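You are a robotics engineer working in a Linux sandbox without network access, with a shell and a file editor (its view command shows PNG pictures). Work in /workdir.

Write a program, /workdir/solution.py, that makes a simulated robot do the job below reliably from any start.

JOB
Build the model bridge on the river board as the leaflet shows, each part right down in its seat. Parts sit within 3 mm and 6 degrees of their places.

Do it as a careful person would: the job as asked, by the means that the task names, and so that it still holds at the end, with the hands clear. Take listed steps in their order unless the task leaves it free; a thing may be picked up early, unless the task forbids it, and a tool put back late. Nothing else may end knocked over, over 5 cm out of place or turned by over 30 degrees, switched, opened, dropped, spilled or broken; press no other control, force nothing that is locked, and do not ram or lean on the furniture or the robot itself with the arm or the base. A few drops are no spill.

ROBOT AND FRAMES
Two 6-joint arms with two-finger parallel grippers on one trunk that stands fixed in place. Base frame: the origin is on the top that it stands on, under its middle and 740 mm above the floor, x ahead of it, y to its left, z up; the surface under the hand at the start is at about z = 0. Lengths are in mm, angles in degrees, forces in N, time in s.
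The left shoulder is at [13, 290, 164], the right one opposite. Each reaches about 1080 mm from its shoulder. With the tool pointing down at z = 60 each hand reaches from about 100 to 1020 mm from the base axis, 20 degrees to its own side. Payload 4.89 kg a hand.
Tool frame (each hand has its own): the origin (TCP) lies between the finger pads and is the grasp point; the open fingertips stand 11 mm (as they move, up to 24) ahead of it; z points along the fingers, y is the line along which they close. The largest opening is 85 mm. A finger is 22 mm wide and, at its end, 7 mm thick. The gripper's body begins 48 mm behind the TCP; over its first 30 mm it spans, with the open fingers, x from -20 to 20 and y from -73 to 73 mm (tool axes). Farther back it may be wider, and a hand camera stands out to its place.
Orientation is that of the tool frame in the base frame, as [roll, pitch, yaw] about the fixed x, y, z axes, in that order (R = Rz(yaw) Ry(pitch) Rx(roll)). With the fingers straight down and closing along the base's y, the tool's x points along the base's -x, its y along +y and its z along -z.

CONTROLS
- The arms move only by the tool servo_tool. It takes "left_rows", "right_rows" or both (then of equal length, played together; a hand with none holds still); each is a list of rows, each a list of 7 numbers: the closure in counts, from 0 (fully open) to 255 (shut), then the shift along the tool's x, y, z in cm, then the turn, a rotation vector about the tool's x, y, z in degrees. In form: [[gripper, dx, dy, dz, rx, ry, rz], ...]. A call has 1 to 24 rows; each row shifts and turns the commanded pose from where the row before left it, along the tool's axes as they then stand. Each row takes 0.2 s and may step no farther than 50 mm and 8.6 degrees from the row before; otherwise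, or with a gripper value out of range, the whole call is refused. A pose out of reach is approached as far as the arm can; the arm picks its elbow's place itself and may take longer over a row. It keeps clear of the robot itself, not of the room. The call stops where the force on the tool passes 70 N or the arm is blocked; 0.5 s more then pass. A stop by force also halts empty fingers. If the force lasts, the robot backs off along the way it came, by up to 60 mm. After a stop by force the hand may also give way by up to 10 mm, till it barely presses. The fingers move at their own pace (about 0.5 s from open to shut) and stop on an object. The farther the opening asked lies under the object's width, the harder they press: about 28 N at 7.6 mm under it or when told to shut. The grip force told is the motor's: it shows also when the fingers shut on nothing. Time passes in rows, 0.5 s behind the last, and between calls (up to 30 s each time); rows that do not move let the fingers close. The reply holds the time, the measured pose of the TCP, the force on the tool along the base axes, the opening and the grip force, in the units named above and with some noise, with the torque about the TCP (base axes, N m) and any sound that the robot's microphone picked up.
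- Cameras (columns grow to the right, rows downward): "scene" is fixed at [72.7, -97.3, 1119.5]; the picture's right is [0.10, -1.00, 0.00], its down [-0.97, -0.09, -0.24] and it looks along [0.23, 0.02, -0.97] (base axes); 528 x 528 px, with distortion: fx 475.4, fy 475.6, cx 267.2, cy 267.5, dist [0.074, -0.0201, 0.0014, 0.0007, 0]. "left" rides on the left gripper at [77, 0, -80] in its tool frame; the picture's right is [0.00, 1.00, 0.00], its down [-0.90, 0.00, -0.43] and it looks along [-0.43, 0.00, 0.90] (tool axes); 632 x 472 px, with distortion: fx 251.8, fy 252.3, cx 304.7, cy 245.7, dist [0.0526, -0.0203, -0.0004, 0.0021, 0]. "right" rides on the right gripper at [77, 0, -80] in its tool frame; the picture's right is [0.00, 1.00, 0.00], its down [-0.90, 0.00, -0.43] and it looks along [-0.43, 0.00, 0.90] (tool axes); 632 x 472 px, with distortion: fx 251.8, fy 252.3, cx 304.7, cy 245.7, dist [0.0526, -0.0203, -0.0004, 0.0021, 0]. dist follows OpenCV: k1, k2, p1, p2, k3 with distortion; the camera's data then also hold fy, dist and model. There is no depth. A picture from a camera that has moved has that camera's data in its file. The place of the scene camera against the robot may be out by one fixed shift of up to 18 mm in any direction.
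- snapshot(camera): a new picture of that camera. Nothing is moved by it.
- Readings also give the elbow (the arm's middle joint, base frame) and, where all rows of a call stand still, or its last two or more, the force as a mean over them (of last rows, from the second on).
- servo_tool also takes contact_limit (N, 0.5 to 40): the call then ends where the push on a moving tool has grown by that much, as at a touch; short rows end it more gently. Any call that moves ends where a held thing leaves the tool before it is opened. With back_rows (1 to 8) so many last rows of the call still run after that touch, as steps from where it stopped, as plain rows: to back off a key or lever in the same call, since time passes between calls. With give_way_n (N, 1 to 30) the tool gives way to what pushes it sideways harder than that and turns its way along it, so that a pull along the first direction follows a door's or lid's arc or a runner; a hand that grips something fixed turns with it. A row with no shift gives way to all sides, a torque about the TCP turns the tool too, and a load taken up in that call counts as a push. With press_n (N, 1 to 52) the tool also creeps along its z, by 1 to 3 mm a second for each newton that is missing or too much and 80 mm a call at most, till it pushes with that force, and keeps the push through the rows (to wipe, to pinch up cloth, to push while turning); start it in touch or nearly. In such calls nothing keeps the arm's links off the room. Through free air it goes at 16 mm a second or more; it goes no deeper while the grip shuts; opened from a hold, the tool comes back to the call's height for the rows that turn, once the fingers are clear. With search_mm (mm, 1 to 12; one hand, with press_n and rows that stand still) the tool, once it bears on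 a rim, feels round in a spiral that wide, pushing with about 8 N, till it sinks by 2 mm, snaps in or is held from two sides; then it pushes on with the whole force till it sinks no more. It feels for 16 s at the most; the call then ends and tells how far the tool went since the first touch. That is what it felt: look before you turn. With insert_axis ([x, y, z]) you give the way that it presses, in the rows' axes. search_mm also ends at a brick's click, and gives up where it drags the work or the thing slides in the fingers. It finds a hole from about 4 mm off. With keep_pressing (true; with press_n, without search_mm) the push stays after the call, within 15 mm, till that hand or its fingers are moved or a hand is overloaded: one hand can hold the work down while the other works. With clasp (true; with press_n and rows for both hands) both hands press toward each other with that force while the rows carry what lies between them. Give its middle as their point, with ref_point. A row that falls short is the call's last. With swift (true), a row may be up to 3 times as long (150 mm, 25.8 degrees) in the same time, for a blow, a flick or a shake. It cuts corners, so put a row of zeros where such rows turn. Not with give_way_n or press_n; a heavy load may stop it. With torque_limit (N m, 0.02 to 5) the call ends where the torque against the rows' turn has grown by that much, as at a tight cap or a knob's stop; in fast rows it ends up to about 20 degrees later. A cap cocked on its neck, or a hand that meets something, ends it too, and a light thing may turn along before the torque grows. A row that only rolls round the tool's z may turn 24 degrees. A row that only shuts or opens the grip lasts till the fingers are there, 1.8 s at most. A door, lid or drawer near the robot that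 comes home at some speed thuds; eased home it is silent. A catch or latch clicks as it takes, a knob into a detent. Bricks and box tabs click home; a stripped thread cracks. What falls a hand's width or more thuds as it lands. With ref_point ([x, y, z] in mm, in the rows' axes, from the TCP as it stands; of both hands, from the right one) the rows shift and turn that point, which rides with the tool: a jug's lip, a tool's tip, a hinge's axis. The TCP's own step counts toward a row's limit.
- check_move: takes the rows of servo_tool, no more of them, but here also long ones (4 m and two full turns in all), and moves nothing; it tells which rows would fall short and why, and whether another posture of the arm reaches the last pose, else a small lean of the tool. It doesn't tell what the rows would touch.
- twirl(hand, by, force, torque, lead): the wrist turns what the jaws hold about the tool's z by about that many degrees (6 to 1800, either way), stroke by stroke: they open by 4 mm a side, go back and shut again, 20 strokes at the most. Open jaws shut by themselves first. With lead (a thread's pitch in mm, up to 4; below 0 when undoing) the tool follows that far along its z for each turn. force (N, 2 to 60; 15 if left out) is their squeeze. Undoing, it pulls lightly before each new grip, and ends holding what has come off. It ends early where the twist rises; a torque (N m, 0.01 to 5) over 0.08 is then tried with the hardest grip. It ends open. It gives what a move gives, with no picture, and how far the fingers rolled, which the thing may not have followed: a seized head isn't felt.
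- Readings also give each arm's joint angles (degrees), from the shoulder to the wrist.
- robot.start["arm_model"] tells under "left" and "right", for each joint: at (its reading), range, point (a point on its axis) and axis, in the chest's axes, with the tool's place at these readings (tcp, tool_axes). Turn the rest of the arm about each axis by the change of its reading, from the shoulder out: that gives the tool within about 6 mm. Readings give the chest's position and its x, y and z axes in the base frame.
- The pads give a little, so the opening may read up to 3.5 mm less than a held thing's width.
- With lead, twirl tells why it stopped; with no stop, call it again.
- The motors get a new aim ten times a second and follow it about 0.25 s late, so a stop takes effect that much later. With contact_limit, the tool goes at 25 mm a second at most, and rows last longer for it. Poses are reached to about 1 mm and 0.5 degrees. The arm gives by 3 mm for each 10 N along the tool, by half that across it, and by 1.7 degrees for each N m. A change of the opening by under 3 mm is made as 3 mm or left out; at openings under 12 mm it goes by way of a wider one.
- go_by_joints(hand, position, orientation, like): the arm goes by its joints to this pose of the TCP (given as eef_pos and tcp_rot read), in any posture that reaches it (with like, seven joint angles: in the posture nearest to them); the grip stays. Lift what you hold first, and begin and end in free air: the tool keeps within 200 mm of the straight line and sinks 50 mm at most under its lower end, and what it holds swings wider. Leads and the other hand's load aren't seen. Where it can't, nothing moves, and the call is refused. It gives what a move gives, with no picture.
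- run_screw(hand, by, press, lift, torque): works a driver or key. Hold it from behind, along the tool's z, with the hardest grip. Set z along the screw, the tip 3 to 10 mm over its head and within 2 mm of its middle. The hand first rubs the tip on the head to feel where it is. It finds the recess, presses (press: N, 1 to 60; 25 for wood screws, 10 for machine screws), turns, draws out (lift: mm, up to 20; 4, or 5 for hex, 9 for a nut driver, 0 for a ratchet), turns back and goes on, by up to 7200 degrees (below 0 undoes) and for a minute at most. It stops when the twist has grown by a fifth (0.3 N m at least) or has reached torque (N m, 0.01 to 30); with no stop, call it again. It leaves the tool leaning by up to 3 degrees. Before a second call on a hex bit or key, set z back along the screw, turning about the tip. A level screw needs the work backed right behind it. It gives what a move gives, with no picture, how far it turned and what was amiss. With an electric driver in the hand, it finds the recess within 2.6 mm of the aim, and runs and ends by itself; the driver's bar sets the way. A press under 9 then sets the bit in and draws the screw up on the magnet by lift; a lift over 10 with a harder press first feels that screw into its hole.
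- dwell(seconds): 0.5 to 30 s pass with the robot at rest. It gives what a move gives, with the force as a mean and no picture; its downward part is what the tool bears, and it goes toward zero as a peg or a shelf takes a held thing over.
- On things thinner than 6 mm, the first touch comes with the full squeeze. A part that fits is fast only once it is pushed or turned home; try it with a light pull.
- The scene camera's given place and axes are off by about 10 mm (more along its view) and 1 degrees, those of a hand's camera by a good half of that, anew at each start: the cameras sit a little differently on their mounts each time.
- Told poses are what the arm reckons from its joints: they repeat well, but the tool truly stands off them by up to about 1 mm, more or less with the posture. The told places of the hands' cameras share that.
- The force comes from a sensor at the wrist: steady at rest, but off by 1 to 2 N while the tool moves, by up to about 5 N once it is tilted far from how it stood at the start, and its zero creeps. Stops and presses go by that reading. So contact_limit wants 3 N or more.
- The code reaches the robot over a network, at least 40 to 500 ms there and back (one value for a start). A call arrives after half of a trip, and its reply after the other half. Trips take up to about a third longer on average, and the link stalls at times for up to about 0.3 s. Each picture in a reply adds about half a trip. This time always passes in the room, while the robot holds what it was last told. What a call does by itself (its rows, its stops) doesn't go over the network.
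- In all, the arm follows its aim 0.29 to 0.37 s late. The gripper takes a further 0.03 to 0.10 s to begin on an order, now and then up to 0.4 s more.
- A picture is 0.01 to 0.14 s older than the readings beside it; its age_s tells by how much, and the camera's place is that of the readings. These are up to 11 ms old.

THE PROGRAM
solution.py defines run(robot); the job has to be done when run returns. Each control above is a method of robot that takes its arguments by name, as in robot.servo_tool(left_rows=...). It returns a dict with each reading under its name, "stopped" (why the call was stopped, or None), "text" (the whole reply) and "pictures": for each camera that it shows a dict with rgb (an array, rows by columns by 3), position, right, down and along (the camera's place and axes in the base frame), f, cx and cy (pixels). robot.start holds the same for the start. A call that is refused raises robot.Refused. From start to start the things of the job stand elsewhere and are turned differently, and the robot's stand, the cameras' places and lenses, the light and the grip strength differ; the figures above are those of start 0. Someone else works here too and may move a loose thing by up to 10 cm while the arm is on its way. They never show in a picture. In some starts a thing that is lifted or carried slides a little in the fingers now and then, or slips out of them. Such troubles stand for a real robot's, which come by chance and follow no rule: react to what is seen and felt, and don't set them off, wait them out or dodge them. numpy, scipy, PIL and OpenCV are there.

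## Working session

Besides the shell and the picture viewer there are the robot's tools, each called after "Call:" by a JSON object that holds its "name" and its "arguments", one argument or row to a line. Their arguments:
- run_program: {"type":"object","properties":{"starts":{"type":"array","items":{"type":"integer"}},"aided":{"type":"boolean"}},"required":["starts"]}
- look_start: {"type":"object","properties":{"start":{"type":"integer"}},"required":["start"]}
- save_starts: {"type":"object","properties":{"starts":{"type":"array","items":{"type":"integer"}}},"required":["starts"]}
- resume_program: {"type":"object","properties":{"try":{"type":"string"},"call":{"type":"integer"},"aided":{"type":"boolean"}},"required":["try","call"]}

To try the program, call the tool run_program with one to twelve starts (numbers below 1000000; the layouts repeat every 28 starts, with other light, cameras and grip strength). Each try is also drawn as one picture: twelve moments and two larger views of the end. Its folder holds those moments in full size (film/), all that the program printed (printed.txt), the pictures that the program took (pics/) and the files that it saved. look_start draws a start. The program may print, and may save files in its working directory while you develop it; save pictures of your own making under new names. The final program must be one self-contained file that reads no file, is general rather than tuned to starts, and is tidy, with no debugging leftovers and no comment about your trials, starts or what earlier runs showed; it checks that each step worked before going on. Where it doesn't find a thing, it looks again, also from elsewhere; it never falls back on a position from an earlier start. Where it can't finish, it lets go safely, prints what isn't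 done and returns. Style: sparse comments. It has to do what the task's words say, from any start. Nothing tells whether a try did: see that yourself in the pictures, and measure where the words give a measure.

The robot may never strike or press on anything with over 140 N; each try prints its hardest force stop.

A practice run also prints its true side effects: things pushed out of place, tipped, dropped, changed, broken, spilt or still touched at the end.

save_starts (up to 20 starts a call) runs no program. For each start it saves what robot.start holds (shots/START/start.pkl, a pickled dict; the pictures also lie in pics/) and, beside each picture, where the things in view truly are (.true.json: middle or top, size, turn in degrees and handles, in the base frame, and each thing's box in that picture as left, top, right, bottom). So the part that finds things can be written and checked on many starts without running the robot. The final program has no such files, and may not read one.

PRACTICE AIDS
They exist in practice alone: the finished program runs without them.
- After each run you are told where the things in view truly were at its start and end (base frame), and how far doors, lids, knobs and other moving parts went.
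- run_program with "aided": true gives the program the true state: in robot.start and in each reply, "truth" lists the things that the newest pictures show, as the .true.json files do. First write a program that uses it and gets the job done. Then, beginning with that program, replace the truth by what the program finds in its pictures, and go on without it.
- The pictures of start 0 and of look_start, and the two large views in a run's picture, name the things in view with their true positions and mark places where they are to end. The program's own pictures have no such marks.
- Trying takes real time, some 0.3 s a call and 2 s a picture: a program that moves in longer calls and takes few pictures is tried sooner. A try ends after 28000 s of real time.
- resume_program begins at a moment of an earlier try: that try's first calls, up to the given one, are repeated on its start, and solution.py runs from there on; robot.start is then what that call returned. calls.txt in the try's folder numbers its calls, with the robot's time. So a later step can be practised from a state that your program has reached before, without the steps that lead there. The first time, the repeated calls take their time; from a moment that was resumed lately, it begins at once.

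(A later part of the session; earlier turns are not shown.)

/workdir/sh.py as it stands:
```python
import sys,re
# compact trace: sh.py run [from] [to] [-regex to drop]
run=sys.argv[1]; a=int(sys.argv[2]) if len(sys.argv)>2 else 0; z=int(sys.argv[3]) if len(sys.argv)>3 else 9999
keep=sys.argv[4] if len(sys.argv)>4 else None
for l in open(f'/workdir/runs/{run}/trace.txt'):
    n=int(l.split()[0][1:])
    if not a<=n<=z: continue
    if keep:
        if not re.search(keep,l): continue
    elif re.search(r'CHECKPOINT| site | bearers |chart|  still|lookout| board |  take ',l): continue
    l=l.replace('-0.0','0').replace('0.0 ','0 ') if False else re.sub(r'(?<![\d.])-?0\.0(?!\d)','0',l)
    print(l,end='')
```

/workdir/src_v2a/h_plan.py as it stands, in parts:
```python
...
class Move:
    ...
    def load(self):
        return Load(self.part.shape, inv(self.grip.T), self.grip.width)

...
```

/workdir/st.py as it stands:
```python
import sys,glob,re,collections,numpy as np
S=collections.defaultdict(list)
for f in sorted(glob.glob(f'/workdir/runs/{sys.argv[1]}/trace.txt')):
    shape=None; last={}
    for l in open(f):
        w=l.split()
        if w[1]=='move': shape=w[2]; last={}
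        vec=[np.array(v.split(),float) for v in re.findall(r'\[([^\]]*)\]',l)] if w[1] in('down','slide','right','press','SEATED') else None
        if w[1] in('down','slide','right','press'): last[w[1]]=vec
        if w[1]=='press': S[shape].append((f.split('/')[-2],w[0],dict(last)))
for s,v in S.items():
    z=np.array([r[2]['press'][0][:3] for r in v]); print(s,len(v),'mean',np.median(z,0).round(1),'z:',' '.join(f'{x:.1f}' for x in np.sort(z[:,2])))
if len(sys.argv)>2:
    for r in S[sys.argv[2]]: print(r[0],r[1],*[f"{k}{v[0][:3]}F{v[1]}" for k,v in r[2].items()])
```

```bash
cd /workdir && ls runs | tail -20; cat calls.py; python sh.py 016_start26 0 130 | cut -c1-220 | tail -40
```

```text
012_start13
012_start3
012_start4
012_start5
012_start6
012_start8
012_start9
013_start0
014_start1
014_start13
014_start2
015_start14
015_start15
016_start13
016_start14
016_start18
016_start21
016_start26
016_start5
016_start9
import pickle,sys
R=[]
with open(f'/workdir/runs/{sys.argv[1]}/rec.pkl','rb') as f:
    while True:
        try: R.append(pickle.load(f))
        except EOFError: break
for i in range(int(sys.argv[2]),min(len(R),int(sys.argv[3])+1)):
    r=R[i]
    if r[0]=='servo_tool' and isinstance(r[2],dict):
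        h='right' if 'right_rows' in r[1] else 'left'
        print(i,h[0],len(r[1][h+'_rows']),'g%d'%r[1][h+'_rows'][0][0],{k:v for k,v in r[1].items() if 'rows' not in k and k!='insert_axis'} or '',r[2]['t'],r[2][h+'_eef_pos'],r[2][h+'_tcp_rot'],r[2][h+'_wrist_force'],r[2][h+'_finger_gap'],(r[2]['stopped'] or '')[:20], [l for l in r[2]['text'].split('\n') if 'sound' in l.lower() or 'heard' in l.lower()] or '')
    else: print(i,r[0],r[1].get('camera',''))
#36 found pier [460.2 -160.8] 1.60 0.77 0.85 0.62
#36 found pier [346.9 -167.0] 123.77 0.56 0.91 1.00
#36 found beam [415.2 -645.4] 6.52 0.76 0.83 1.00
#36 found beam [337.7 -698.8] 120.75 0.78 0.95 1.00
#36 found ramp [126.0 -760.3] 123.11 0.66 0.81 1.00
#39 found ramp [250.6 -852.6] -85.68 0.65 0.81 1.00
#39 move pier right 1.83 [348.8 -165.8 37.9] 33.80 9.73 44 to [243.5 -293.5 14.0] True
#42 confirm pier 0.60 0.94 1.00 152 [-0.3 0.2 -0.8 0.2 0.1 -1.3]
#45 took False 24.10 [-0.4 0.4 -0.1 -0.1 0.1 0.2] [-0.2 0.2 0.3]
#49  held 133 0.57 23.29 [0.4 -0.1 0.4 0.2 -0.6 -0.3] 0.64 31.64 [0.2 1.6 3.0 1.2 0.1 -0.1]
#54  felt [-0.6 -0.6 2.4 0.4 0.1 0.2] [-0.2 0 15.5]
#57  held 141 0.61 27.90 [0 -1.2 0.4 -0.1 -0.3 0.1] 0.60 27.36 [0.1 -1.2 0.4 -0.2 -0.4 0.1]
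#59  down [0.1 0.4 0.7 -0.2 0.1 -0.2] [0.2 -0.4 1.1] True
#60  press [0.3 0.2 0.3 0.2 0 -0.1] [-0.1 0.7 7.0] False
#63 SEATED pier 137 0.70 [0.9 0.3 0.5 0.3 -1.1 -0.1] 0.74 [2.1 1.1 1.5 1.0 -3.1 -0.1] 95.20
#63 move pier right 3.63 [460.0 -156.1 38.1] 91.59 19.89 44 to [245.5 -469.4 14.3] True
#66 confirm pier 0.62 0.91 1.00 130 [1.4 -0.6 0.5 -0.5 0.1 1.3]
#69 took False 24.10 [0 0.4 0.3 -0.1 0.3 0.1] [-0.8 -0.6 0.4]
#73  held 125 0.48 14.16 [-0.1 -1.0 0 -1.7 -0.3 0.2] 0.54 18.20 [0.2 -1.1 -2.2 -2.5 -0.8 0]
#76  held 125 0.42 9.76 [-0.2 0 0.3 0.2 -0.1 0.1] 0.49 15.15 [-0.1 -2.4 0.5 -3.2 -0.2 -0.4]
#80  felt [0.5 0.9 3.8 -0.5 -0.1 0.1] [0.1 0.1 16.4]
#83  held 125 0.39 7.44 [-0.1 -0.9 0 -3.7 0 0.2] 0.49 15.53 [0 2.1 0.3 -0.7 0.3 0.2]
#85  down [-0.2 -0.3 0.9 0.5 0.1 -0.2] [0 0.6 0.6] True
#86  press [0.1 -0.3 0.6 0.1 0.1 -0.2] [-1.1 0.3 7.2] False
#89 SEATED pier 134 0.54 [-0.2 0.4 0.7 -0.5 -0.2 -0.3] 0.51 [0.9 8.3 13.6 4.2 -3.2 0] 135.40
#89 move deck left 2.47 [344.2 -9.4 20.5] 323.93 0.14 78 to [244.4 -381.1 48.1] True
#94 confirm deck 0.83 0.69 1.00 330 [0.6 0.2 1.3 0 -0.1 -0.1]
#97 STOP stopped in row 1 (left hand): the force on the tool passed its limit at 70 N (the readings are from after the stop); the commanded pose is now the mea
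#98 SETBACK the left hand was stopped: stopped in row 1 (left hand): the force on the tool passed its limit at 70 N (the readings are from after the stop); the commanded pose is now the measured one 151.90 None
#98 move deck left 2.47 [343.6 -9.3 21.8] 323.85 0.04 78 to [244.4 -381.1 48.1] True
#101 confirm deck 0.83 0.66 1.00 330 [0 0.7 -0.1 -0.1 0 -0.2]
#104 took False 58.00 [0.8 -0.2 -0.5 -0.1 -0.2 0] [-0.1 0 1.1]
#108  held 319 0.84 110.96 [0 -0.1 -0.4 0.4 -0.2 -0.1] 0.84 111.75 [-0.1 0 -0.5 0.5 -0.2 -0.1]
#111  held 319 0.83 108.88 [0 0 -0.1 0.2 0 0] 0.83 108.79 [0 0 -0.1 0.1 0 0]
#113  down [-0.4 -1.2 0.2 0 -0.1 0.2] [0.6 0.5 0.6] True
#115  press [-0.6 -1.3 0.1 -0.1 -0.1 0.2] [2.7 1.4 8.2] False
#118 SEATED deck 330 0.81 [0 -0.2 0.1 -0.4 0 0] 0.81 [0.1 -0.2 0.1 -0.3 -0.1 0] 183.40
#118 move beam right 4.35 [415.0 -645.4 27.9] 96.52 0.43 30 to [360.0 -320.0 0] False
#124 confirm beam 0.95 0.82 1.00 100 [0.5 0 0 0.1 0.4 -1.3]
#127 took False 10.10 [0.2 -0.2 -0.6 -0.2 -0.3 0.2] [0.2 0 0.5]
```

```bash
cd /workdir && python st.py '01[2-6]*' ramp | cut -c1-260
```

```text
pier 60 mean [-0.2 -0.5  1. ] z: -1.0 -0.6 -0.5 -0.5 -0.4 -0.4 -0.1 -0.0 -0.0 0.3 0.3 0.3 0.3 0.4 0.4 0.4 0.5 0.5 0.5 0.6 0.6 0.7 0.7 0.7 0.7 0.7 0.8 0.9 0.9 0.9 1.0 1.0 1.0 1.1 1.1 1.1 1.1 1.1 1.2 1.2 1.2 1.3 1.4 1.4 1.5 1.5 1.7 2.1 2.8 5.2 5.3 5.3 5.7 6.1 6.
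deck 19 mean [-0.1  0.   0. ] z: -0.8 -0.6 -0.6 -0.5 -0.3 -0.2 -0.1 -0.0 0.0 -0.0 0.1 0.1 0.1 0.2 0.3 0.4 0.4 0.7 0.7
truss 52 mean [-0.   0.5  0.2] z: -0.8 -0.8 -0.6 -0.6 -0.6 -0.5 -0.5 -0.5 -0.5 -0.4 -0.4 -0.3 -0.3 -0.2 -0.2 -0.2 -0.2 -0.2 -0.2 -0.1 -0.1 -0.1 -0.1 0.0 0.0 0.1 0.2 0.2 0.3 0.3 0.3 0.3 0.4 0.4 0.8 1.3 1.5 3.4 3.6 4.1 4.2 4.3 6.0 6.6 7.0 9.0 9.2 10.8 13.3 14.0 
beam 48 mean [ 0.  -0.4 -0.5] z: -2.4 -1.6 -1.6 -1.5 -1.3 -1.3 -1.2 -1.1 -1.1 -1.0 -1.0 -1.0 -1.0 -1.0 -1.0 -0.9 -0.7 -0.7 -0.7 -0.7 -0.7 -0.6 -0.5 -0.5 -0.5 -0.4 -0.3 -0.3 -0.3 -0.3 -0.2 -0.2 -0.2 -0.1 -0.1 -0.1 -0.1 0.0 0.0 0.0 0.1 0.1 0.1 0.1 0.3 0.4 1.8 5.
ramp 28 mean [ 0.   0.5 -0.4] z: -1.0 -0.9 -0.9 -0.8 -0.8 -0.8 -0.7 -0.6 -0.6 -0.6 -0.5 -0.4 -0.4 -0.4 -0.3 -0.3 -0.2 -0.1 -0.0 0.0 -0.0 0.0 0.1 0.1 0.4 1.4 1.5 1.5
012_start12 #244 down[ 1.1 -0.9  4.1]F[-0.4  0.1 -0.4] slide[0.5 0.3 2.1]F[ 4.3 -3.5  2.5] right[ 0.4  0.6 -0.2]F[-1.5  0.1  5. ] press[ 0.5  0.6 -0.3]F[-1.2 -0.7  7.8]
012_start12 #267 down[ 1.  -1.7  4.4]F[0.2 0.4 0. ] slide[0.4 0.3 3. ]F[ 7.2 -2.5  2.1] right[0.4 0.4 0.1]F[2.3 1.1 4.1] press[ 0.3  0.5 -0.3]F[ 2.  -0.6  6.8]
012_start3 #246 down[ 1.6 -1.7  4.2]F[-1.1 -0.3 -0.4] slide[0.7 0.8 2.2]F[ 6.4 -1.5  1.3] right[ 0.5  0.4 -0.5]F[0.7 1.4 5.9] press[ 0.5 -0.1 -0.7]F[0.3 2.2 7.9]
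012_start3 #271 down[ 1.4 -0.5  3.7]F[-0.5  0.3 -0.5] slide[0.4 0.3 1.1]F[ 7.3 -4.5  3.8] right[ 0.1  0.9 -0.5]F[ 1.4 -1.8  4.4] press[-0.   0.9 -0.6]F[ 3.3 -3.2  7.4]
012_start4 #222 down[ 0.8 -1.2  4.6]F[-0.6  1.2  0.9] slide[0.1 0.2 3.8]F[ 5.3 -2.   2. ] right[ 0.2  0.4 -0. ]F[-1.6  0.9  5.7] press[ 0.2  0.4 -0.1]F[-0.8 -0.   7.1]
012_start6 #222 down[ 0.9 -1.6  4.3]F[-1.8 -0.8 -0.4] slide[0.6 0.2 2.7]F[ 3.7 -1.9  1.6] right[ 0.8 -0.1 -0.2]F[-0.8  1.1  4.5] press[ 0.7 -0.2 -0.4]F[-1.2  0.6  7.2]
012_start8 #222 down[ 1.7 -1.4  4.9]F[-0.6  0.4 -1. ] slide[0.4 0.7 2.4]F[ 5.2 -2.9  0.5] right[ 0.3  0.8 -0.2]F[-1.8  0.4  5.1] press[ 0.4  0.6 -0.6]F[-1.7  1.4  7.5]
012_start8 #249 down[ 1.8 -0.5  5.2]F[-0.4  0.2 -0.2] slide[0.7 0.7 4. ]F[ 5.4 -5.4  2.9] right[0.6 1.  0.1]F[ 1.8 -1.8  2.3] press[ 0.5  0.9 -0.5]F[ 2.1 -3.3  7.2]
014_start1 #221 down[ 0.8 -1.3  4.4]F[ 0.9  0.  -0.1] slide[0.3 0.8 2.8]F[ 6.3 -2.7  1.1] right[ 0.   0.4 -0.4]F[2.9 1.5 4.6] press[-0.   0.3 -0.8]F[1.8 1.2 7.4]
014_start1 #271 down[ 1.2 -1.9  3.8]F[-0.7  0.5 -0.9] slide[0.9 0.1 0.5]F[ 7.5 -2.8  2.7] right[ 0.3  0.4 -0.6]F[4.3 0.9 4.4] press[ 0.2  0.5 -0.8]F[ 4.7 -0.1  7.3]
014_start2 #235 down[ 1.7 -1.7  5.6]F[-0.5 -0.4  0.5] slide[0.3 0.4 5.1]F[ 4.3 -3.2  2.2] right[0.4 0.3 1.7]F[ 1.4 -0.9  3.6] press[0.6 0.2 1.5]F[2.6 1.5 7.6]
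014_start2 #273 down[ 1.5 -1.   3.4]F[-1.   1.4  1.3] slide[-0.5  1.2  3.4]F[ 5.9 -2.3  1.8] right[-0.6  1.   0.4]F[-0.1  0.7  5.1] press[-0.5  1.2 -0. ]F[-1.2  0.3  7. ]
015_start15 #283 down[ 0.8 -0.7  5.5]F[-0.1  0.3  0. ] slide[-0.4  0.4  4.4]F[ 6.6 -1.8  3. ] right[-0.6  0.5  0.7]F[ 2.  -1.   4.1] press[-0.6  0.6  0.4]F[ 1.4 -0.2  7.5]
015_start15 #353 down[ 1.  -1.9  3.6]F[ 0.3  0.4 -0.2] slide[0.1 0.3 2.8]F[ 6.2 -3.8  2.2] right[0.1 0.3 0.1]F[ 2.3 -0.3  5.1] press[0.1 0.2 0.1]F[-0.2 -2.1  7.5]
016_start13 #303 down[ 1.3 -1.3  4.6]F[-0.6  0.3 -1.9] slide[-0.4  1.1  1.7]F[ 5.9 -5.1  3.4] right[-0.3  1.2  0.3]F[-0.9 -1.   5.4] press[-0.2  1.2 -0.6]F[-1.  -2.1  6.5]
016_start13 #328 down[ 0.4 -1.9  5.3]F[1.8 0.5 1.4] slide[-0.   0.3  3.5]F[ 8.3 -1.7  2.5] right[-0.1  0.7 -0.9]F[5.8 1.5 3.1] press[-0.1  0.5 -0.9]F[7.1 2.3 7.1]
016_start14 #262 down[ 1.1 -1.9  4. ]F[ 0.1 -0.8 -0. ] slide[-0.1  0.5  1.6]F[ 7.1 -3.8  1.2] right[-0.   0.7  0.1]F[2.  0.1 5.5] press[-0.   0.5  0. ]F[1.8 0.8 6.9]
016_start14 #287 down[ 1.7 -1.1  6.7]F[-0.2 -0.4 -0.5] slide[-0.3  0.6  6. ]F[ 4.7 -2.4  2.9] right[-0.1  1.5  0.3]F[2.3 2.7 2.5] press[-0.1  1.4  0.1]F[3.2 3.6 7.4]
016_start18 #260 down[ 0.8 -1.2  5. ]F[-0.2  0.5  0.6] slide[-0.1  0.7  6.2]F[ 6.  -2.   3.3] right[-0.7  0.7  3.1]F[2.9 0.7 3.3] press[-0.   0.4  1.4]F[2.8 1.4 8.7]
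016_start18 #300 down[ 1.2 -1.2  3.6]F[-0.1  0.1  0. ] slide[0.2 0.6 2.4]F[ 7.1 -2.4  1.2] right[-0.   0.8 -0.2]F[ 2.6 -0.8  4.8] press[-0.   0.8 -0.2]F[ 2.1 -1.1  8.2]
016_start21 #230 down[ 1.6 -1.5  5.2]F[-0.9  0.2  0.5] slide[0.7 0.4 3.7]F[ 5.1 -2.3  2. ] right[ 0.5  0.4 -0.8]F[-1.  -1.   4.6] press[ 0.5  0.3 -0.9]F[-1.3  0.6  7.5]
016_start21 #254 down[ 1.4 -1.2  3.9]F[-2.  -0.5  0.2] slide[0.6 0.1 1.8]F[ 6.  -3.3  2. ] right[0.4 0.4 0.2]F[2.8 0.3 4.1] press[ 0.3  0.5 -0. ]F[ 2.1 -0.1  7. ]
016_start26 #335 down[ 1.  -1.6  5.6]F[-0.5 -0.4  0.4] slide[0.1 0.5 4.8]F[ 5.9 -3.5  2.1] right[-0.1  0.4  0.3]F[ 0.9 -2.2  2.8] press[-0.1  0.4  0. ]F[ 1.  -2.8  6.9]
016_start26 #369 down[ 1.9 -0.3  4.1]F[ 0.1 -0.   0.4] slide[-0.3  0.4  3.9]F[ 4.8 -3.2  2.4] right[-0.4  0.3  0.8]F[ 2.3 -1.3  4.2] press[-0.2  0.3 -0.4]F[ 4.2 -1.5  6.4]
016_start5 #285 down[ 0.9 -1.8  5.1]F[1.6 1.  0.7] slide[-0.2  1.3  6.2]F[ 6.3 -0.8  4.1] right[-0.8  0.2  1.6]F[0.8 0.2 2.7] press[-0.8  0.3  1.5]F[2.2 0.3 7.6]
016_start5 #309 down[ 1.  -1.7  4.9]F[ 0.3  0.4 -0.4] slide[0.4 0.4 1.8]F[ 7.7 -3.   2.3] right[ 0.3  0.6 -0.5]F[3.9 0.6 4.5] press[ 0.1  0.5 -1. ]F[4.6 1.  7.2]
016_start9 #262 down[ 1.7 -1.   4.7]F[-0.6  0.2  0.3] slide[0.8 0.6 2.7]F[ 4.8 -2.2  1.5] right[ 0.5  0.5 -0.7]F[2.3 0.9 5.4] press[ 0.5  0.4 -0.8]F[1.9 1.5 7.6]
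016_start9 #286 down[ 0.5 -1.1  4.7]F[-0.2 -0.4 -0.3] slide[0.1 0.4 2.6]F[ 6.1 -5.2  2.2] right[-0.3  1.  -0.3]F[ 2.9 -2.5  4.9] press[-0.3  1.  -0.4]F[ 3.1 -2.6  8. ]
```

```bash
cd /workdir && python calls.py 016_start26 93 105 | cut -c1-250; ls runs/016_start26 | head -30; grep -h "STOP" runs/01[2-6]*/trace.txt | cut -c1-150; python - <<'E'
import pickle
R=[]
with open('/workdir/runs/016_start26/rec.pkl','rb') as f:
    while True:
        try: R.append(pickle.load(f))
        except EOFError: break
print(R[97][2]['text'])
E
```

```text
93 l 18 g21  144.8 [344.0, -9.7, 80.9] [-179.7, 0.1, 144.1] [-0.4, -0.1, 0.1] 78.4  
94 snapshot left
95 l 1 g21  146.2 [342.6, -9.5, 73.9] [-179.7, 0.1, 143.8] [0.0, 0.5, 0.3] 78.4  
96 l 11 g21 {'contact_limit': 8} 149.4 [343.1, -9.6, 21.9] [-179.7, 0.1, 143.6] [-0.2, 0.2, 0.1] 78.4  
97 l 2 g255  150.4 [343.4, -9.7, 22.6] [-179.7, 0.1, 143.6] [0.0, 0.1, -0.4] 58.0 stopped in row 1 (le 
98 l 1 g255  151.9 [343.3, -9.6, 22.8] [-179.7, 0.3, 143.7] [1.1, -0.2, 3.7] 58.0  
99 check_move 
100 l 11 g21  155.5 [343.3, -9.3, 81.6] [-179.9, -0.2, 143.7] [-0.1, 0.1, 0.1] 78.1  
101 snapshot left
102 l 1 g21  156.7 [343.7, -9.5, 73.4] [-179.9, -0.2, 143.7] [-0.3, 0.1, 0.2] 78.1  
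103 l 11 g21 {'contact_limit': 8} 159.9 [343.9, -10.1, 21.3] [-179.9, -0.2, 143.7] [-0.1, 0.3, 0.3] 78.1  
104 l 2 g255  161.8 [343.7, -10.0, 21.9] [179.7, 0.1, 143.7] [0.1, 0.1, 0.8] 58.0  
105 l 3 g255  163.1 [343.5, -9.7, 45.7] [179.8, 0.4, 143.7] [-0.2, 0.3, -1.5] 58.0  
calls.txt
ck_0.pkl
ck_118.pkl
ck_133.pkl
ck_147.pkl
ck_163.pkl
ck_177.pkl
ck_198.pkl
ck_223.pkl
ck_247.pkl
ck_272.pkl
ck_291.pkl
ck_301.pkl
ck_338.pkl
ck_372.pkl
ck_39.pkl
ck_63.pkl
ck_89.pkl
ck_98.pkl
film
film.png
notes.pkl
pics
printed.txt
rec.pkl
solution.py
trace.txt
#51 STOP stopped in row 21 (left hand): the arm was blocked (upper arm on something outside); the commanded pose is now the measured one
#216 STOP stopped in row 8 (right hand): the held thing left the tool; the commanded pose is now the measured one
#241 STOP stopped in row 5 (left hand): the held thing left the tool; the commanded pose is now the measured one
#318 STOP stopped in row 4 (left hand): the held thing left the tool; the commanded pose is now the measured one
#232 STOP stopped in row 6 (right hand): the held thing left the tool; the commanded pose is now the measured one
#97 STOP stopped in row 1 (left hand): the force on the tool passed its limit at 70 N (the readings are from after the stop); the commanded pose is no
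#301 STOP stopped in row 20 (right hand): the held thing left the tool; the commanded pose is now the measured one
#83 STOP stopped in row 23 (left hand): the held thing left the tool; the commanded pose is now the measured one
#102 STOP stopped in row 3 (left hand): the held thing left the tool; the commanded pose is now the measured one
t: 150.4
left_eef_pos: [343.4, -9.7, 22.6]
left_tcp_rot: [-179.7, 0.1, 143.6]
left_wrist_force: [0.0, 0.1, -0.4]
left_mean force: [-0.68, 0.9, 2.67]
left_moment: [-0.1, -0.05, -0.01]
left_finger_gap: 58.0
left_grip_force: 35.9
left_joint angles: [41.4, 19.7, 0.0, 120.1, 140.0, 89.7, 5.0]
left_elbow: [163.0, 320.0, 564.0]
right_eef_pos: [444.9, -316.3, 500.3]
right_tcp_rot: [180.0, 0.2, -165.0]
right_wrist_force: [0.2, -0.1, -0.2]
right_mean force: [0.04, 0.13, -0.61]
right_moment: [0.0, 0.04, -0.02]
right_finger_gap: 31.6
right_grip_force: 0.1
right_joint angles: [-4.6, -11.2, 0.0, 77.0, 65.9, 89.9, -19.6]
right_elbow: [-21.9, -406.0, 581.0]
left joints allow a turn about the tool's z of: [180.0, -170.0]
chest position: [0.1, -0.0, 163.8]
chest axes: [[1.0, 0.0, 0.0], [0.0, 1.0, 0.0], [0.0, 0.0, 1.0]]
stops so far: 1, the hardest at 70 N
stopped in row 1 (left hand): the force on the tool passed its limit at 70 N (the readings are from after the stop); the commanded pose is now the measured one
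```

```bash
cd /workdir && cat src/d_vision.py
```

```text
# ---------------------------------------------------------------- seeing

# Log colour ratios (red to green, both to blue), measured from the table's.
CHROMA = {"table": (0.0, 0.0), "stone": (-0.01, 0.07), "road": (-0.10, -0.15), "paper": (-0.06, -0.07),
          "white": (-0.06, -0.05), "wood": (0.11, 0.30), "green": (-0.43, 0.26), "blue": (-0.45, -0.55),
          "red": (0.85, 0.45), "yellow": (0.16, 1.10), "any": (0.0, 0.0)}
# Where each colour's pixels lie: across and along the drift of the light's colour, and in brightness.
WINDOWS = {"stone": ((-0.12, -0.09, -0.038, -0.018), (-0.04, 0.0, 0.18, 0.26)),
           "road": ((-0.07, -0.04, 0.03, 0.06), (-0.35, -0.25, -0.1, -0.05), (-2.0, -1.5, 0.25, 0.45)),
           "paper": ((-0.09, -0.06, -0.012, 0.005), (-0.2, -0.14, -0.02, 0.02), (-0.1, 0.15, 3, 4)),
           "wood": ((-0.22, -0.16, -0.03, 0.01), (0.13, 0.2, 0.5, 0.62)),
           "green": ((-0.9, -0.75, -0.42, -0.28), (0.0, 0.12, 0.4, 0.52)),
           "blue": ((-0.35, -0.25, 0.02, 0.08), (-1.2, -0.9, -0.3, -0.15)),
           "red": ((0.3, 0.45, 1.2, 1.5), (0.1, 0.25, 0.9, 1.2)),
           "yellow": ((-1.5, -1.2, -0.28, -0.19), (0.38, 0.5, 2.2, 2.6))}
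COLOURS = list(CHROMA)
CHROMAS = np.array(list(CHROMA.values()))
VIVID = [COLOURS.index(c) for c in ("road", "green", "blue", "red", "yellow")]


def sample(image, uv):
    flat = uv.reshape(-1, 2).astype(np.float32)
    rows = np.resize(flat, (len(flat) // 1024 + 1, 1024, 2))
    values = cv2.remap(image, rows, None, cv2.INTER_LINEAR, borderMode=cv2.BORDER_CONSTANT)
    return values.reshape(-1, *image.shape[2:])[:len(flat)].reshape(uv.shape[:-1] + image.shape[2:])


def cast(eye, rays, solids):
    """For each ray the depth, colour, face normal and index of the first solid that it meets."""
    depth, colour = np.full(len(rays), np.inf), np.zeros(len(rays), int)
    normal, index = np.zeros((len(rays), 3)), np.full(len(rays), -1)
    ways = unit(rays)
    for i, solid in enumerate(solids):
        middle = solid.points.mean(0) - eye
        spare = middle @ middle - ((solid.points - middle - eye) ** 2).sum(1).max()
        near = np.flatnonzero(ways @ middle > (np.sqrt(spare) if spare > 0 else -np.inf))
        if len(near):
            t, face = solid.meet(eye, rays[near])
            first = t < depth[near]
            hit = near[first]
            depth[hit], colour[hit], index[hit] = t[first], COLOURS.index(solid.colour), i
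            normal[hit] = UP if solid.round else solid.planes[face[first], :3]
    return depth, colour, normal, index


def told_place(picture):
    T = np.eye(4)
    T[:3, :3] = Rotation.from_matrix(np.column_stack([picture[k] for k in ("right", "down", "along")])).as_matrix()
    T[:3, 3] = picture["position"]
    return T


class Camera:
    """A pinhole at a pose, with the parts of the picture that the robot leaves free."""

    def __init__(self, picture, T):
        self.focal, self.centre = np.array([picture["f"], picture["fy"]]), np.array([picture["cx"], picture["cy"]])
        self.size, self.T = np.array(picture["rgb"].shape[1::-1]), T

    def project(self, points):
        local = (points - self.T[:3, 3]) @ self.T[:3, :3]
        return local[..., :2] / np.maximum(local[..., 2:], 5.0) * self.focal + self.centre, local[..., 2]

    def rays(self, uv):
        return np.c_[(uv - self.centre) / self.focal, np.ones(len(uv))] @ self.T[:3, :3].T

    def on_level(self, uv, z):
        rays = self.rays(uv)
        return self.T[:3, 3] + rays * ((z - self.T[2, 3]) / np.minimum(rays[:, 2], -0.05))[:, None]

    def cover(self, mask, points, value):
        depth = self.project(points)[1] - 8
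        front, back = points[depth > 0], points[depth <= 0]
        if len(front):
            share = depth[depth > 0, None] / (depth[depth > 0, None] - depth[depth <= 0])
            cut = front[:, None] + share[..., None] * (back - front[:, None])
            uv = self.project(np.r_[front, cut.reshape(-1, 3)])[0]
            cv2.fillConvexPoly(mask, cv2.convexHull(uv.round().astype(np.int32)), value)


class View(Camera):
    """One picture, straightened and prepared for finding colours and edges."""

    def __init__(self, picture, told, mount, tints, gripper, links):
        super().__init__(picture, told @ mount)
        self.told = told
        K = np.array([[self.focal[0], 0, self.centre[0]], [0, self.focal[1], self.centre[1]], [0, 0, 1]])
        maps = cv2.initUndistortRectifyMap(K, np.array(picture["dist"], float), None, K, tuple(self.size), cv2.CV_32FC1)
        self.rgb = cv2.remap(picture["rgb"], *maps, cv2.INTER_CUBIC, borderMode=cv2.BORDER_REPLICATE)
        free = cv2.remap(np.ones(self.rgb.shape[:2], np.uint8), *maps, cv2.INTER_NEAREST)
        ball = unit(box_points((-1, 0, 1), (-1, 0, 1), (-1, 0, 1)))
        for a, b, radius in links:
            self.cover(free, np.vstack([a + (b - a) * t + (radius + 4) * ball for t in (0, 0.25, 0.5, 0.75, 1)]), 0)
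        self.room = cv2.erode(free, np.ones((5, 5)), borderValue=0).astype(np.float32)
        for solid in gripper:
            self.cover(free, solid.points, 0)
        self.free = cv2.erode(free, np.ones((13, 13)), borderValue=1) * self.room
        self.gripper = gripper

        sharp = cv2.GaussianBlur(self.rgb.astype(np.float32), (0, 0), 0.6)
        self.scale = cv2.GaussianBlur(sharp.mean(2), (0, 0), 3.0) + 25
        self.slopes = [cv2.Sobel(sharp, cv2.CV_32F, i, 1 - i, scale=1 / 8) for i in (1, 0)]
        logs = np.log(cv2.GaussianBlur(sharp, (0, 0), 0.8) + 4)
        chroma = np.dstack([logs[..., 0] - logs[..., 1], logs[..., :2].mean(2) - logs[..., 2]])
        self.light = logs.mean(2)

        # The table's tint is the commonest one in front of the robot; the camera's earlier pictures have a say too.
        u, v = box_points(np.arange(0, self.size[0], 5), np.arange(0, self.size[1], 5), (0,)).astype(int).T[:2]
        x, y, _ = self.on_level(np.c_[u, v], 0).T
        table = (self.free[v, u] > 0) & (x > -60) & (x < 450) & (np.abs(y) < 520)
        bins = np.arange(-0.2, 0.45, 0.01)
        counts = ndimage.gaussian_filter(np.histogram2d(*chroma[v, u][table].T, bins=(bins, bins))[0], 2)
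        if table.mean() > 0.2 or not tints:
            tints.append(bins[np.array(np.unravel_index(counts.argmax(), counts.shape))] + 0.005)
        self.grey = np.median(tints, 0).astype(np.float32)
        alike = (self.free[v, u] > 0) & (np.abs(chroma[v, u] - self.grey).max(1) < 0.04)
        if alike.mean() > 0.05:
            self.grey = np.median(chroma[v, u][alike], 0)
        self.chroma = chroma - self.grey
        self.light -= np.median(self.light[v, u][alike]) if alike.any() else 4.8

    def hide(self, solids):
        """Leaves out the part of the picture that a held thing covers."""
        mask = np.ones(self.free.shape, np.uint8)
        for solid in solids:
            self.cover(mask, solid.points, 0)
        self.free = self.free * cv2.erode(mask, np.ones((9, 9)), borderValue=1)

    def likeness(self):
        """For each colour, how much each pixel looks like it."""
        a, b = cv2.split(cv2.GaussianBlur(self.chroma, (0, 0), 0.7))
        maps = np.zeros((len(COLOURS), *a.shape), np.float16)
        for name, windows in WINDOWS.items():
            shares = [np.interp(v, w, (0, 1, 1, 0)) for v, w in zip((a - 0.65 * b, b, self.light), windows)]
            maps[COLOURS.index(name)] = np.min(shares, 0)
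        return maps


class Edges:
    """The bits of a shape's edges that ought to show in a view, and what the picture holds across each."""

    def __init__(self, view, shape, T, others, reach, held=False):
        points = apply(T, shape.points)
        uv, depth = view.project(points)
        along = view.project(points + shape.tangents @ T[:3, :3].T)[0] - uv
        normal = unit(along)[:, ::-1] * [1, -1]
        keep = (depth > 25) & (np.linalg.norm(along, axis=1) * depth > 0.3 * view.focal[0])
        keep = np.flatnonzero(keep & (sample(view.room if held else view.free, uv) > 0.99))
        uv, depth, normal = uv[keep], depth[keep], normal[keep]
        solids = [s.moved(T) for s in shape.solids] + others + (view.gripper if held else [])
        rays = view.rays(np.vstack([uv - 1.4 * normal, uv, uv + 1.4 * normal]))
        met, colour, face, index = (v.reshape(3, len(uv), *v.shape[1:]) for v in cast(view.T[:3, 3], rays, solids))
        own = (index >= 0) & (index < len(shape.solids))
        shown = (met[1] > depth - 0.8) & (own[0] | own[2]) & ~(~own & (met < depth - 1.5)).any(0)
        shown &= ~(own & (colour == COLOURS.index("any")))[::2].any(0)
        crease = (colour[0] == colour[2]) & own[0] & own[2]
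        shown &= ~crease | (dot(face[0], face[2]) < 0.8)
        keep, uv, depth, normal = keep[shown], uv[shown], depth[shown], normal[shown]
        self.uv, self.normal, self.count = uv, normal, len(uv)
        self.weight = shape.weights[keep] * np.where(crease[shown], 0.6, 1.0) * np.where(points[keep, 2] < 3, 0.4, 1.0)
        self.outward = (own[0] * 1.0 - own[2])[shown]

        pull = np.c_[normal * view.focal, -dot(normal, uv - view.centre)] / depth[:, None] @ view.T[:3, :3].T @ T[:3, :3]
        self.jacobian = np.c_[pull, np.radians(np.cross(shape.points[keep], pull))]
        self.reach = reach
        across = uv[:, None] + np.arange(-reach - 2, reach + 3)[:, None] * normal[:, None]
        (gx, gy), (nx, ny) = (sample(g, across) for g in view.slopes), normal.T[:, :, None, None]
        steep, sideways = gx * nx + gy * ny, gx * ny - gy * nx
        colour, own = colour[::2, shown], own[::2, shown]
        contrast = CHROMAS[colour[1]] - CHROMAS[colour[0]]
        size = np.linalg.norm(contrast, axis=1)[:, None]

        # Next to a strong colour, a mix of the channels that is blind to the other side ignores its shading too.
        a, b = (CHROMAS[colour] + view.grey).transpose(2, 0, 1)
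        tints = unit(np.exp(np.stack([a / 2, -a / 2, -b], -1)))
        vivid = (own & np.isin(colour, VIVID)).astype(float)
        sign = (vivid[1] - vivid[0])[:, None] * (size > 0.35)
        mix = sign * (np.where(sign > 0, tints[1], tints[0]) - dot(*tints)[:, None] * np.where(sign > 0, tints[0], tints[1]))
        slope, sideways = (np.where(sign != 0, dot(g, unit(mix)[:, None]), np.sqrt((g * g).mean(-1))) for g in (steep, sideways))
        rounded = (colour == COLOURS.index("stone")).all(0)
        slope[rounded] = 1.4 * ndimage.gaussian_filter1d(slope[rounded], 1.3)
        faint = np.where(sign != 0, 0.012 + 0.04 * np.linalg.norm(mix, axis=1)[:, None], 0.016)
        strength = (np.maximum(slope - 0.7 * np.abs(sideways), 0) / (sample(view.scale, across) + 1e-3))[:, 2:-2] ** 2
        chroma = sample(view.chroma, across)
        share = dot(chroma[:, 4:] - chroma[:, :-4], contrast[:, None]) / (size ** 2 + 1e-9)
        doubt = np.clip(1 - size / 0.25, 0.05, 1)
        before, middle, after = slope[:, 1:-3], slope[:, 2:-2], slope[:, 3:-1]
        peak = (middle > before) & (middle >= after) & (sample(view.room, across)[:, 2:-2] > 0.99)
        self.response = peak * strength / (strength + faint ** 2) * (doubt + (1 - doubt) * np.clip(share / 0.35, 0, 1))
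        offset = 0.5 * (before - after) / np.minimum(before - 2 * middle + after, -1e-6)
        self.place = np.arange(-reach, reach + 1) + np.clip(offset, -0.5, 0.5)

    def votes(self, changes, blur):
        """How well the picture bears out each of these small changes of the pose."""
        table = cv2.GaussianBlur(self.response * self.weight[:, None], (2 * int(3 * blur) + 1, 1), blur) * blur * 2.5
        table = np.pad(np.minimum(table, 1), ((0, 0), (1, 1))).astype(np.float32)
        at = np.clip((changes @ self.jacobian.T + self.reach + 1.5).astype(int), 0, 2 * self.reach + 2)
        return table[np.arange(self.count), at].sum(1)

    def matches(self, change, width):
        expected = self.jacobian @ change[:6] + self.outward * change[6]
        score = self.response * np.exp(-0.5 * ((self.place - expected[:, None]) / width) ** 2)
        best = np.arange(self.count), score.argmax(1)
        return self.place[best], score[best] * self.weight


class Fit:
    """A shape's pose, drawn onto the edges in some views.

    spread: how far the guess may be off along and about the shape's axes; search: how far to scan for it."""

    def __init__(self, views, shape, guess, spread, others=(), search=(0, 0, 0, 0, 0, 0), held=False):
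        self.T, self.shape, others = guess, shape, list(others)
        search = np.array(search, float)
        for span in (search, search / 3) if search.any() else ():
            edges = [Edges(v, shape, self.T, others, 24, held) for v in views]
            jacobian = np.vstack([e.jacobian for e in edges])
            if len(jacobian) < 12:
                break
            pixels = span * np.sqrt((jacobian ** 2).mean(0))
            blur = max(1.0, pixels.max() / 9)
            steps = [np.linspace(-s, s, 2 * int(np.ceil(p / blur)) + 1) for s, p in zip(span, pixels)]
            changes = np.stack(np.meshgrid(*steps), -1).reshape(-1, 6).astype(np.float32)
            votes = sum(e.votes(changes, blur) for e in edges if e.count)
            self.T = self.T @ twist(changes[(votes * (1 - 0.03 * ((changes / (search + 1e-9)) ** 2).sum(1))).argmax()])
        # A seventh unknown lets the whole outline seem a little fatter or thinner than it is.
        prior = np.diag(1 / np.r_[spread, 0.25] ** 2)
        for widths in ((2.0, 1.5, 1.2, 1.0), (1.2, 0.9, 0.7, 0.7)):
            self.edges = [Edges(v, shape, self.T, others, 5, held) for v in views]
            jacobian, change = np.vstack([np.c_[e.jacobian, e.outward] for e in self.edges]), np.zeros(7)
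            for width in widths:
                place, weight = map(np.concatenate, zip(*(e.matches(change, width) for e in self.edges)))
                trust = weight / (0.3 ** 2 * max(1.0, weight.sum() / 40))
                normal = jacobian.T * trust @ jacobian + prior
                change = np.linalg.solve(normal, jacobian.T * trust @ place - prior @ np.r_[untwist(inv(guess) @ self.T), 0])
            self.T = self.T @ twist(change)
        self.count = len(jacobian)
        total = sum(e.weight.sum() for e in self.edges)
        self.support, self.evidence = weight.sum() / max(total, 8), weight.sum() - 0.3 * total
        self.covariance = np.linalg.inv(normal)[:6, :6]
        self.doubt = np.sqrt(np.diag(self.covariance))


def strongest(fits):
    return max(fits, key=lambda fit: fit.evidence)


class Template:
    """A shape as spots of colour within a ring that is free of its main colour, from any side."""

    def __init__(self, shape):
        self.shape, self.known = shape, np.zeros(18 * 16, bool)
        self.points, self.colours = np.zeros((18 * 16, 120, 3), np.float32), np.zeros((18 * 16, 120), int)
        self.stride = float(np.clip(shape.size[:2].min() / 4, 4, 20))
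        spots, colours, area = self.spots(UP)
        shares = np.bincount(colours, minlength=len(COLOURS)) / len(colours)
        self.main = int(np.argmax(shares * np.where(np.array(COLOURS) == "wood", 0.1, 1)))
        self.level, self.area = spots[colours == self.main, 2].mean(), area * shares[self.main]
        self.painted = np.vstack([s.points for s in shape.solids if s.colour == COLOURS[self.main]])

    def spots(self, toward):
        across = np.linalg.svd(toward[None])[2][1:]
        flat = self.shape.hull.points @ across.T
        lattice = np.arange(300)[:, None] * [0.7549, 0.5698] % 1
        eye = 1e5 * toward
        rays = ((flat.min(0) + lattice * np.ptp(flat, axis=0)) @ across - eye) / 1e5
        depth, colour, _, index = cast(eye, rays, self.shape.solids)
        shown = (index >= 0) & np.isin(colour, [COLOURS.index(c) for c in WINDOWS])
        return eye + rays[shown] * depth[shown, None], colour[shown], shown.mean() * np.ptp(flat, axis=0).prod()

    def aspects(self, towards):
        """Spots and their colours as seen from each of these directions."""
        x, y, z = unit(towards).T
        keys = (np.round(np.degrees(np.arctan2(y, x)) / 20) % 18 * 16 + np.round(np.degrees(np.arccos(z)) / 12)).astype(int)
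        for key in np.unique(keys[~self.known[keys]]):
            toward = pose(yaw=20 * (key // 16), pitch=12 * (key % 16))[:3, 2]
            spots, colours, _ = self.spots(toward)
            ways = disc(1, 0, 24)[:, :2] @ np.linalg.svd(toward[None])[2][1:]
            corners = (self.painted[(ways @ self.painted.T).argmax(1)] + self.stride * ways)[np.r_[:24, 0]]
            run = np.r_[0, np.linalg.norm(np.diff(corners, axis=0), axis=1).cumsum()]
            ring = np.column_stack([np.interp(np.linspace(0, run[-1], 40, endpoint=False), run, c) for c in corners.T])
            self.points[key], self.known[key] = np.r_[np.resize(spots, (80, 3)), ring], True
            self.colours[key] = np.r_[np.resize(colours, 80), np.full(40, self.main)]
        return self.points[keys], self.colours[keys]

    def scores(self, views, poses):
        """For each pose: how well the colours agree, and what share of the spots is in sight."""
        turns, places, agreement, seen = poses[:, :3, :3], poses[:, :3, 3], 0, 0
        for view in views:
            points, colours = self.aspects(np.einsum("nji,nj->ni", turns, view.T[:3, 3] - places) - self.shape.middle)
            uv = view.project(points @ turns.transpose(0, 2, 1) + places[:, None])[0]
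            u, v = (np.clip(uv[..., i] + 0.5, 0, view.size[i] - 1).astype(int) for i in (0, 1))
            free = view.free[v, u]
            alike = view.likeness[colours, v, u] * free
            agreement += alike[:, :80].mean(1) - alike[:, 80:].mean(1)
            seen += free[:, :80].mean(1)
        return agreement / np.maximum(seen, 0.6), seen

    def agreement(self, views, T):
        return [float(v[0]) for v in self.scores(views, T[None])]

    def judged(self, views, fit):
        fit.colour, fit.seen = self.agreement(views, fit.T)
        fit.merit = fit.support + 0.5 * fit.colour
        return fit

    def seeds(self, view, unexplained, colour=None):
        """Places of the patches of its main colour that are near enough and of a likely size."""
        mask = ((view.likeness[COLOURS.index(colour) if colour else self.main] > 0.5) & unexplained).astype(np.uint8)
        mask = cv2.morphologyEx(mask, cv2.MORPH_OPEN, np.ones((3, 3)))
        labels = cv2.connectedComponents(cv2.dilate(mask, np.ones((5, 5))))[1]
        found = []
        for i, box in enumerate(ndimage.find_objects(labels), 1):
            v, u = np.nonzero((labels[box] == i) & (mask[box] > 0))
            points = view.on_level(np.c_[u + box[1].start, v + box[0].start], self.level)
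            area = (view.project(points)[1] ** 3).sum() / view.focal.prod() / max(view.T[2, 3] - self.level, 30)
            middle = np.median(points, 0)
            near = np.linalg.norm(middle - view.T[:3, 3]) < 500 + self.shape.size.max()
            if area > 0.15 * self.area and len(u) > 25 and near:
                found.append((abs(np.log(area / self.area)), middle))
        return [middle for _, middle in sorted(found, key=lambda f: f[0])[:6]]

    def guesses(self, views, seed, yaws=None):
        """The few likeliest poses round a seed, upright on the table."""
        turn = float(np.clip(1200 / self.shape.size[:2].max(), 5, 15))
        yaws = np.arange(0, self.shape.period, turn) if yaws is None else yaws

        def scan(middle, reach, stride, yaws):
            steps = stride * np.arange(-int(reach / stride), int(reach / stride) + 1)
            grid = box_points(middle[0] + steps, middle[1] + steps, yaws)
            return grid, self.scores(views, twists(grid * [1, 1, 0], grid * UP))[0]

        grid, score = scan(seed, 0.45 * self.shape.size.max(), 1.5 * self.stride, yaws)
        found, least = [], max(0.3, 0.75 * score.max())
        while len(found) < 3 and score.max() > least:
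            best = grid[score.argmax()]
            alike = np.abs(wrap(grid[:, 2] - best[2], self.shape.period)) < 25
            score[alike & (np.linalg.norm((grid - best)[:, :2], axis=1) < 2.4 * self.stride)] = 0
            near, fine = scan(best, 1.5 * self.stride, self.stride / 2, best[2] + np.arange(-3, 4) * turn / 2)
            x, y, yaw = near[fine.argmax()]
            found.append(pose(x, y, 0, yaw))
        return found

    def find(self, views, seed, yaws=None):
        """The best fit round a seed, upright on the table."""
        search = (self.stride, self.stride, 0, 0, 0, np.clip(900 / self.shape.size.max(), 3, 12))
        fits = [Fit(views, self.shape, T, (10, 10, 1, 0.3, 0.3, 8), search=search) for T in self.guesses(views, seed, yaws)]
        return max((self.judged(views, fit) for fit in fits), key=lambda fit: fit.merit, default=None)

    def tumbled_guesses(self, views, eye, seed):
        """The few likeliest poses of any kind on the line from the eye through a seed, by trial and improvement."""
        rng, n, size, centring = np.random.default_rng(0), 4000, self.shape.size.max(), pose(*-self.shape.middle)
        spins = Rotation.random(n, rng).as_rotvec(degrees=True)
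        spins[::2] = np.array([[0, 0, 0], [90, 0, 0], [-90, 0, 0], [0, 90, 0], [0, -90, 0], [180, 0, 0]])[rng.integers(6, size=n // 2)]
        places = seed + (eye - seed) / (eye - seed)[2] * (2 + rng.exponential(35, (n, 1)) - seed[2])
        poses = twists(places + rng.normal(0, 0.08 * size, (n, 3)) * [1, 1, 0], UP * rng.uniform(0, 360, (n, 1))) @ twists(0 * spins, spins)
        poses = poses[np.argsort(-self.scores(views, poses @ centring)[0])[:48]]
        for step in (1, 1, 0.7, 0.7, 0.5, 0.5, 0.3, 0.3):
            changes = step * rng.normal(0, [0.06 * size] * 3 + [12] * 3, (40, 6)) * (rng.random((40, 6)) < 0.5)
            changes[0] = 0
            trials = poses[:, None] @ twists(changes[:, :3], changes[:, 3:])
            scores = self.scores(views, trials.reshape(-1, 4, 4) @ centring)[0].reshape(len(poses), -1)
            poses = trials[np.arange(len(poses)), scores.argmax(1)]
        found, scores = [], scores.max(1)
        for i in np.argsort(-scores):
            if scores[i] > max(0.3, 0.7 * scores.max()) and all(self.shape.apart(poses[i] @ centring, T) > 0.12 * size for T in found):
                found.append(poses[i] @ centring)
        return found[:5]

    def refit(self, views, T, others):
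        """A fit in all six ways."""
        turn = np.clip(700 / self.shape.size[[[1, 2], [0, 2], [0, 1]]].max(1), 4, 12)
        for search in ((4, 4, 4, 0, 0, 0), (0, 0, 0, *turn), (2, 2, 2, 0, 0, 0)):
            fit = Fit(views, self.shape, T, (5, 5, 5, 8, 8, 8), others, search)
            T = fit.T
        return self.judged(views, fit)

    def find_tumbled(self, views, guesses, others):
        """The best fit of any kind; colours tell little of which way up a part lies, so the best are flipped and slid as well."""
        def flips(T):
            return [T] + [turned(T, 180 * axis, apply(T, self.shape.middle)) for axis in T[:3, :3].T[:1 + 2 * (self.shape.period == 360)]]

        fits = sorted((self.refit(views, T, others) for T in guesses), key=lambda fit: -fit.merit)[:2]
        for flipped in [T for fit in fits for T in flips(fit.T)]:
            slid = strongest(Fit(views, self.shape, T, (5, 5, 5, 8, 8, 8), others, (5, 5, 5, 0, 0, 0)) for T in self.shape.slides(flipped))
            fits.append(self.refit(views, slid.T, others))
        return max((fit for fit in fits if self.shape.lowest(fit.T) > -4), key=lambda fit: fit.merit, default=None)


template = functools.cache(Template)


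def calibrate(sightings, board):
    """The mounts of the cameras and the place of the board that best explain its fits in views from many sides."""
    cameras = sorted({sighting[0] for sighting in sightings})
    terms = []
    for camera, told, seen, covariance in sightings:
        lever = inv(seen)
        sway = np.column_stack([untwist(lever @ twist(v) @ inv(lever)) for v in np.diag([0.35] * 3 + [0.04] * 3)])
        spread = covariance + sway @ sway.T
        terms.append((6 * cameras.index(camera) + 3, told, seen, np.linalg.inv(np.linalg.cholesky(spread))))

    def errors(x):
        place = board @ pose(x[0], x[1], 0, x[2])
        misses = [w @ untwist(inv(told @ twist(x[i:i + 6]) @ seen) @ place) for i, told, seen, w in terms]
        return np.concatenate(misses + [(x[3:].reshape(-1, 6) / [5, 5, 5, 0.6, 0.6, 0.6]).ravel()])

    x = least_squares(errors, np.zeros(3 + 6 * len(cameras)), loss="soft_l1", f_scale=2.0).x
    return {c: twist(x[3 + 6 * i:9 + 6 * i]) for i, c in enumerate(cameras)}, board @ pose(x[0], x[1], 0, x[2])
```

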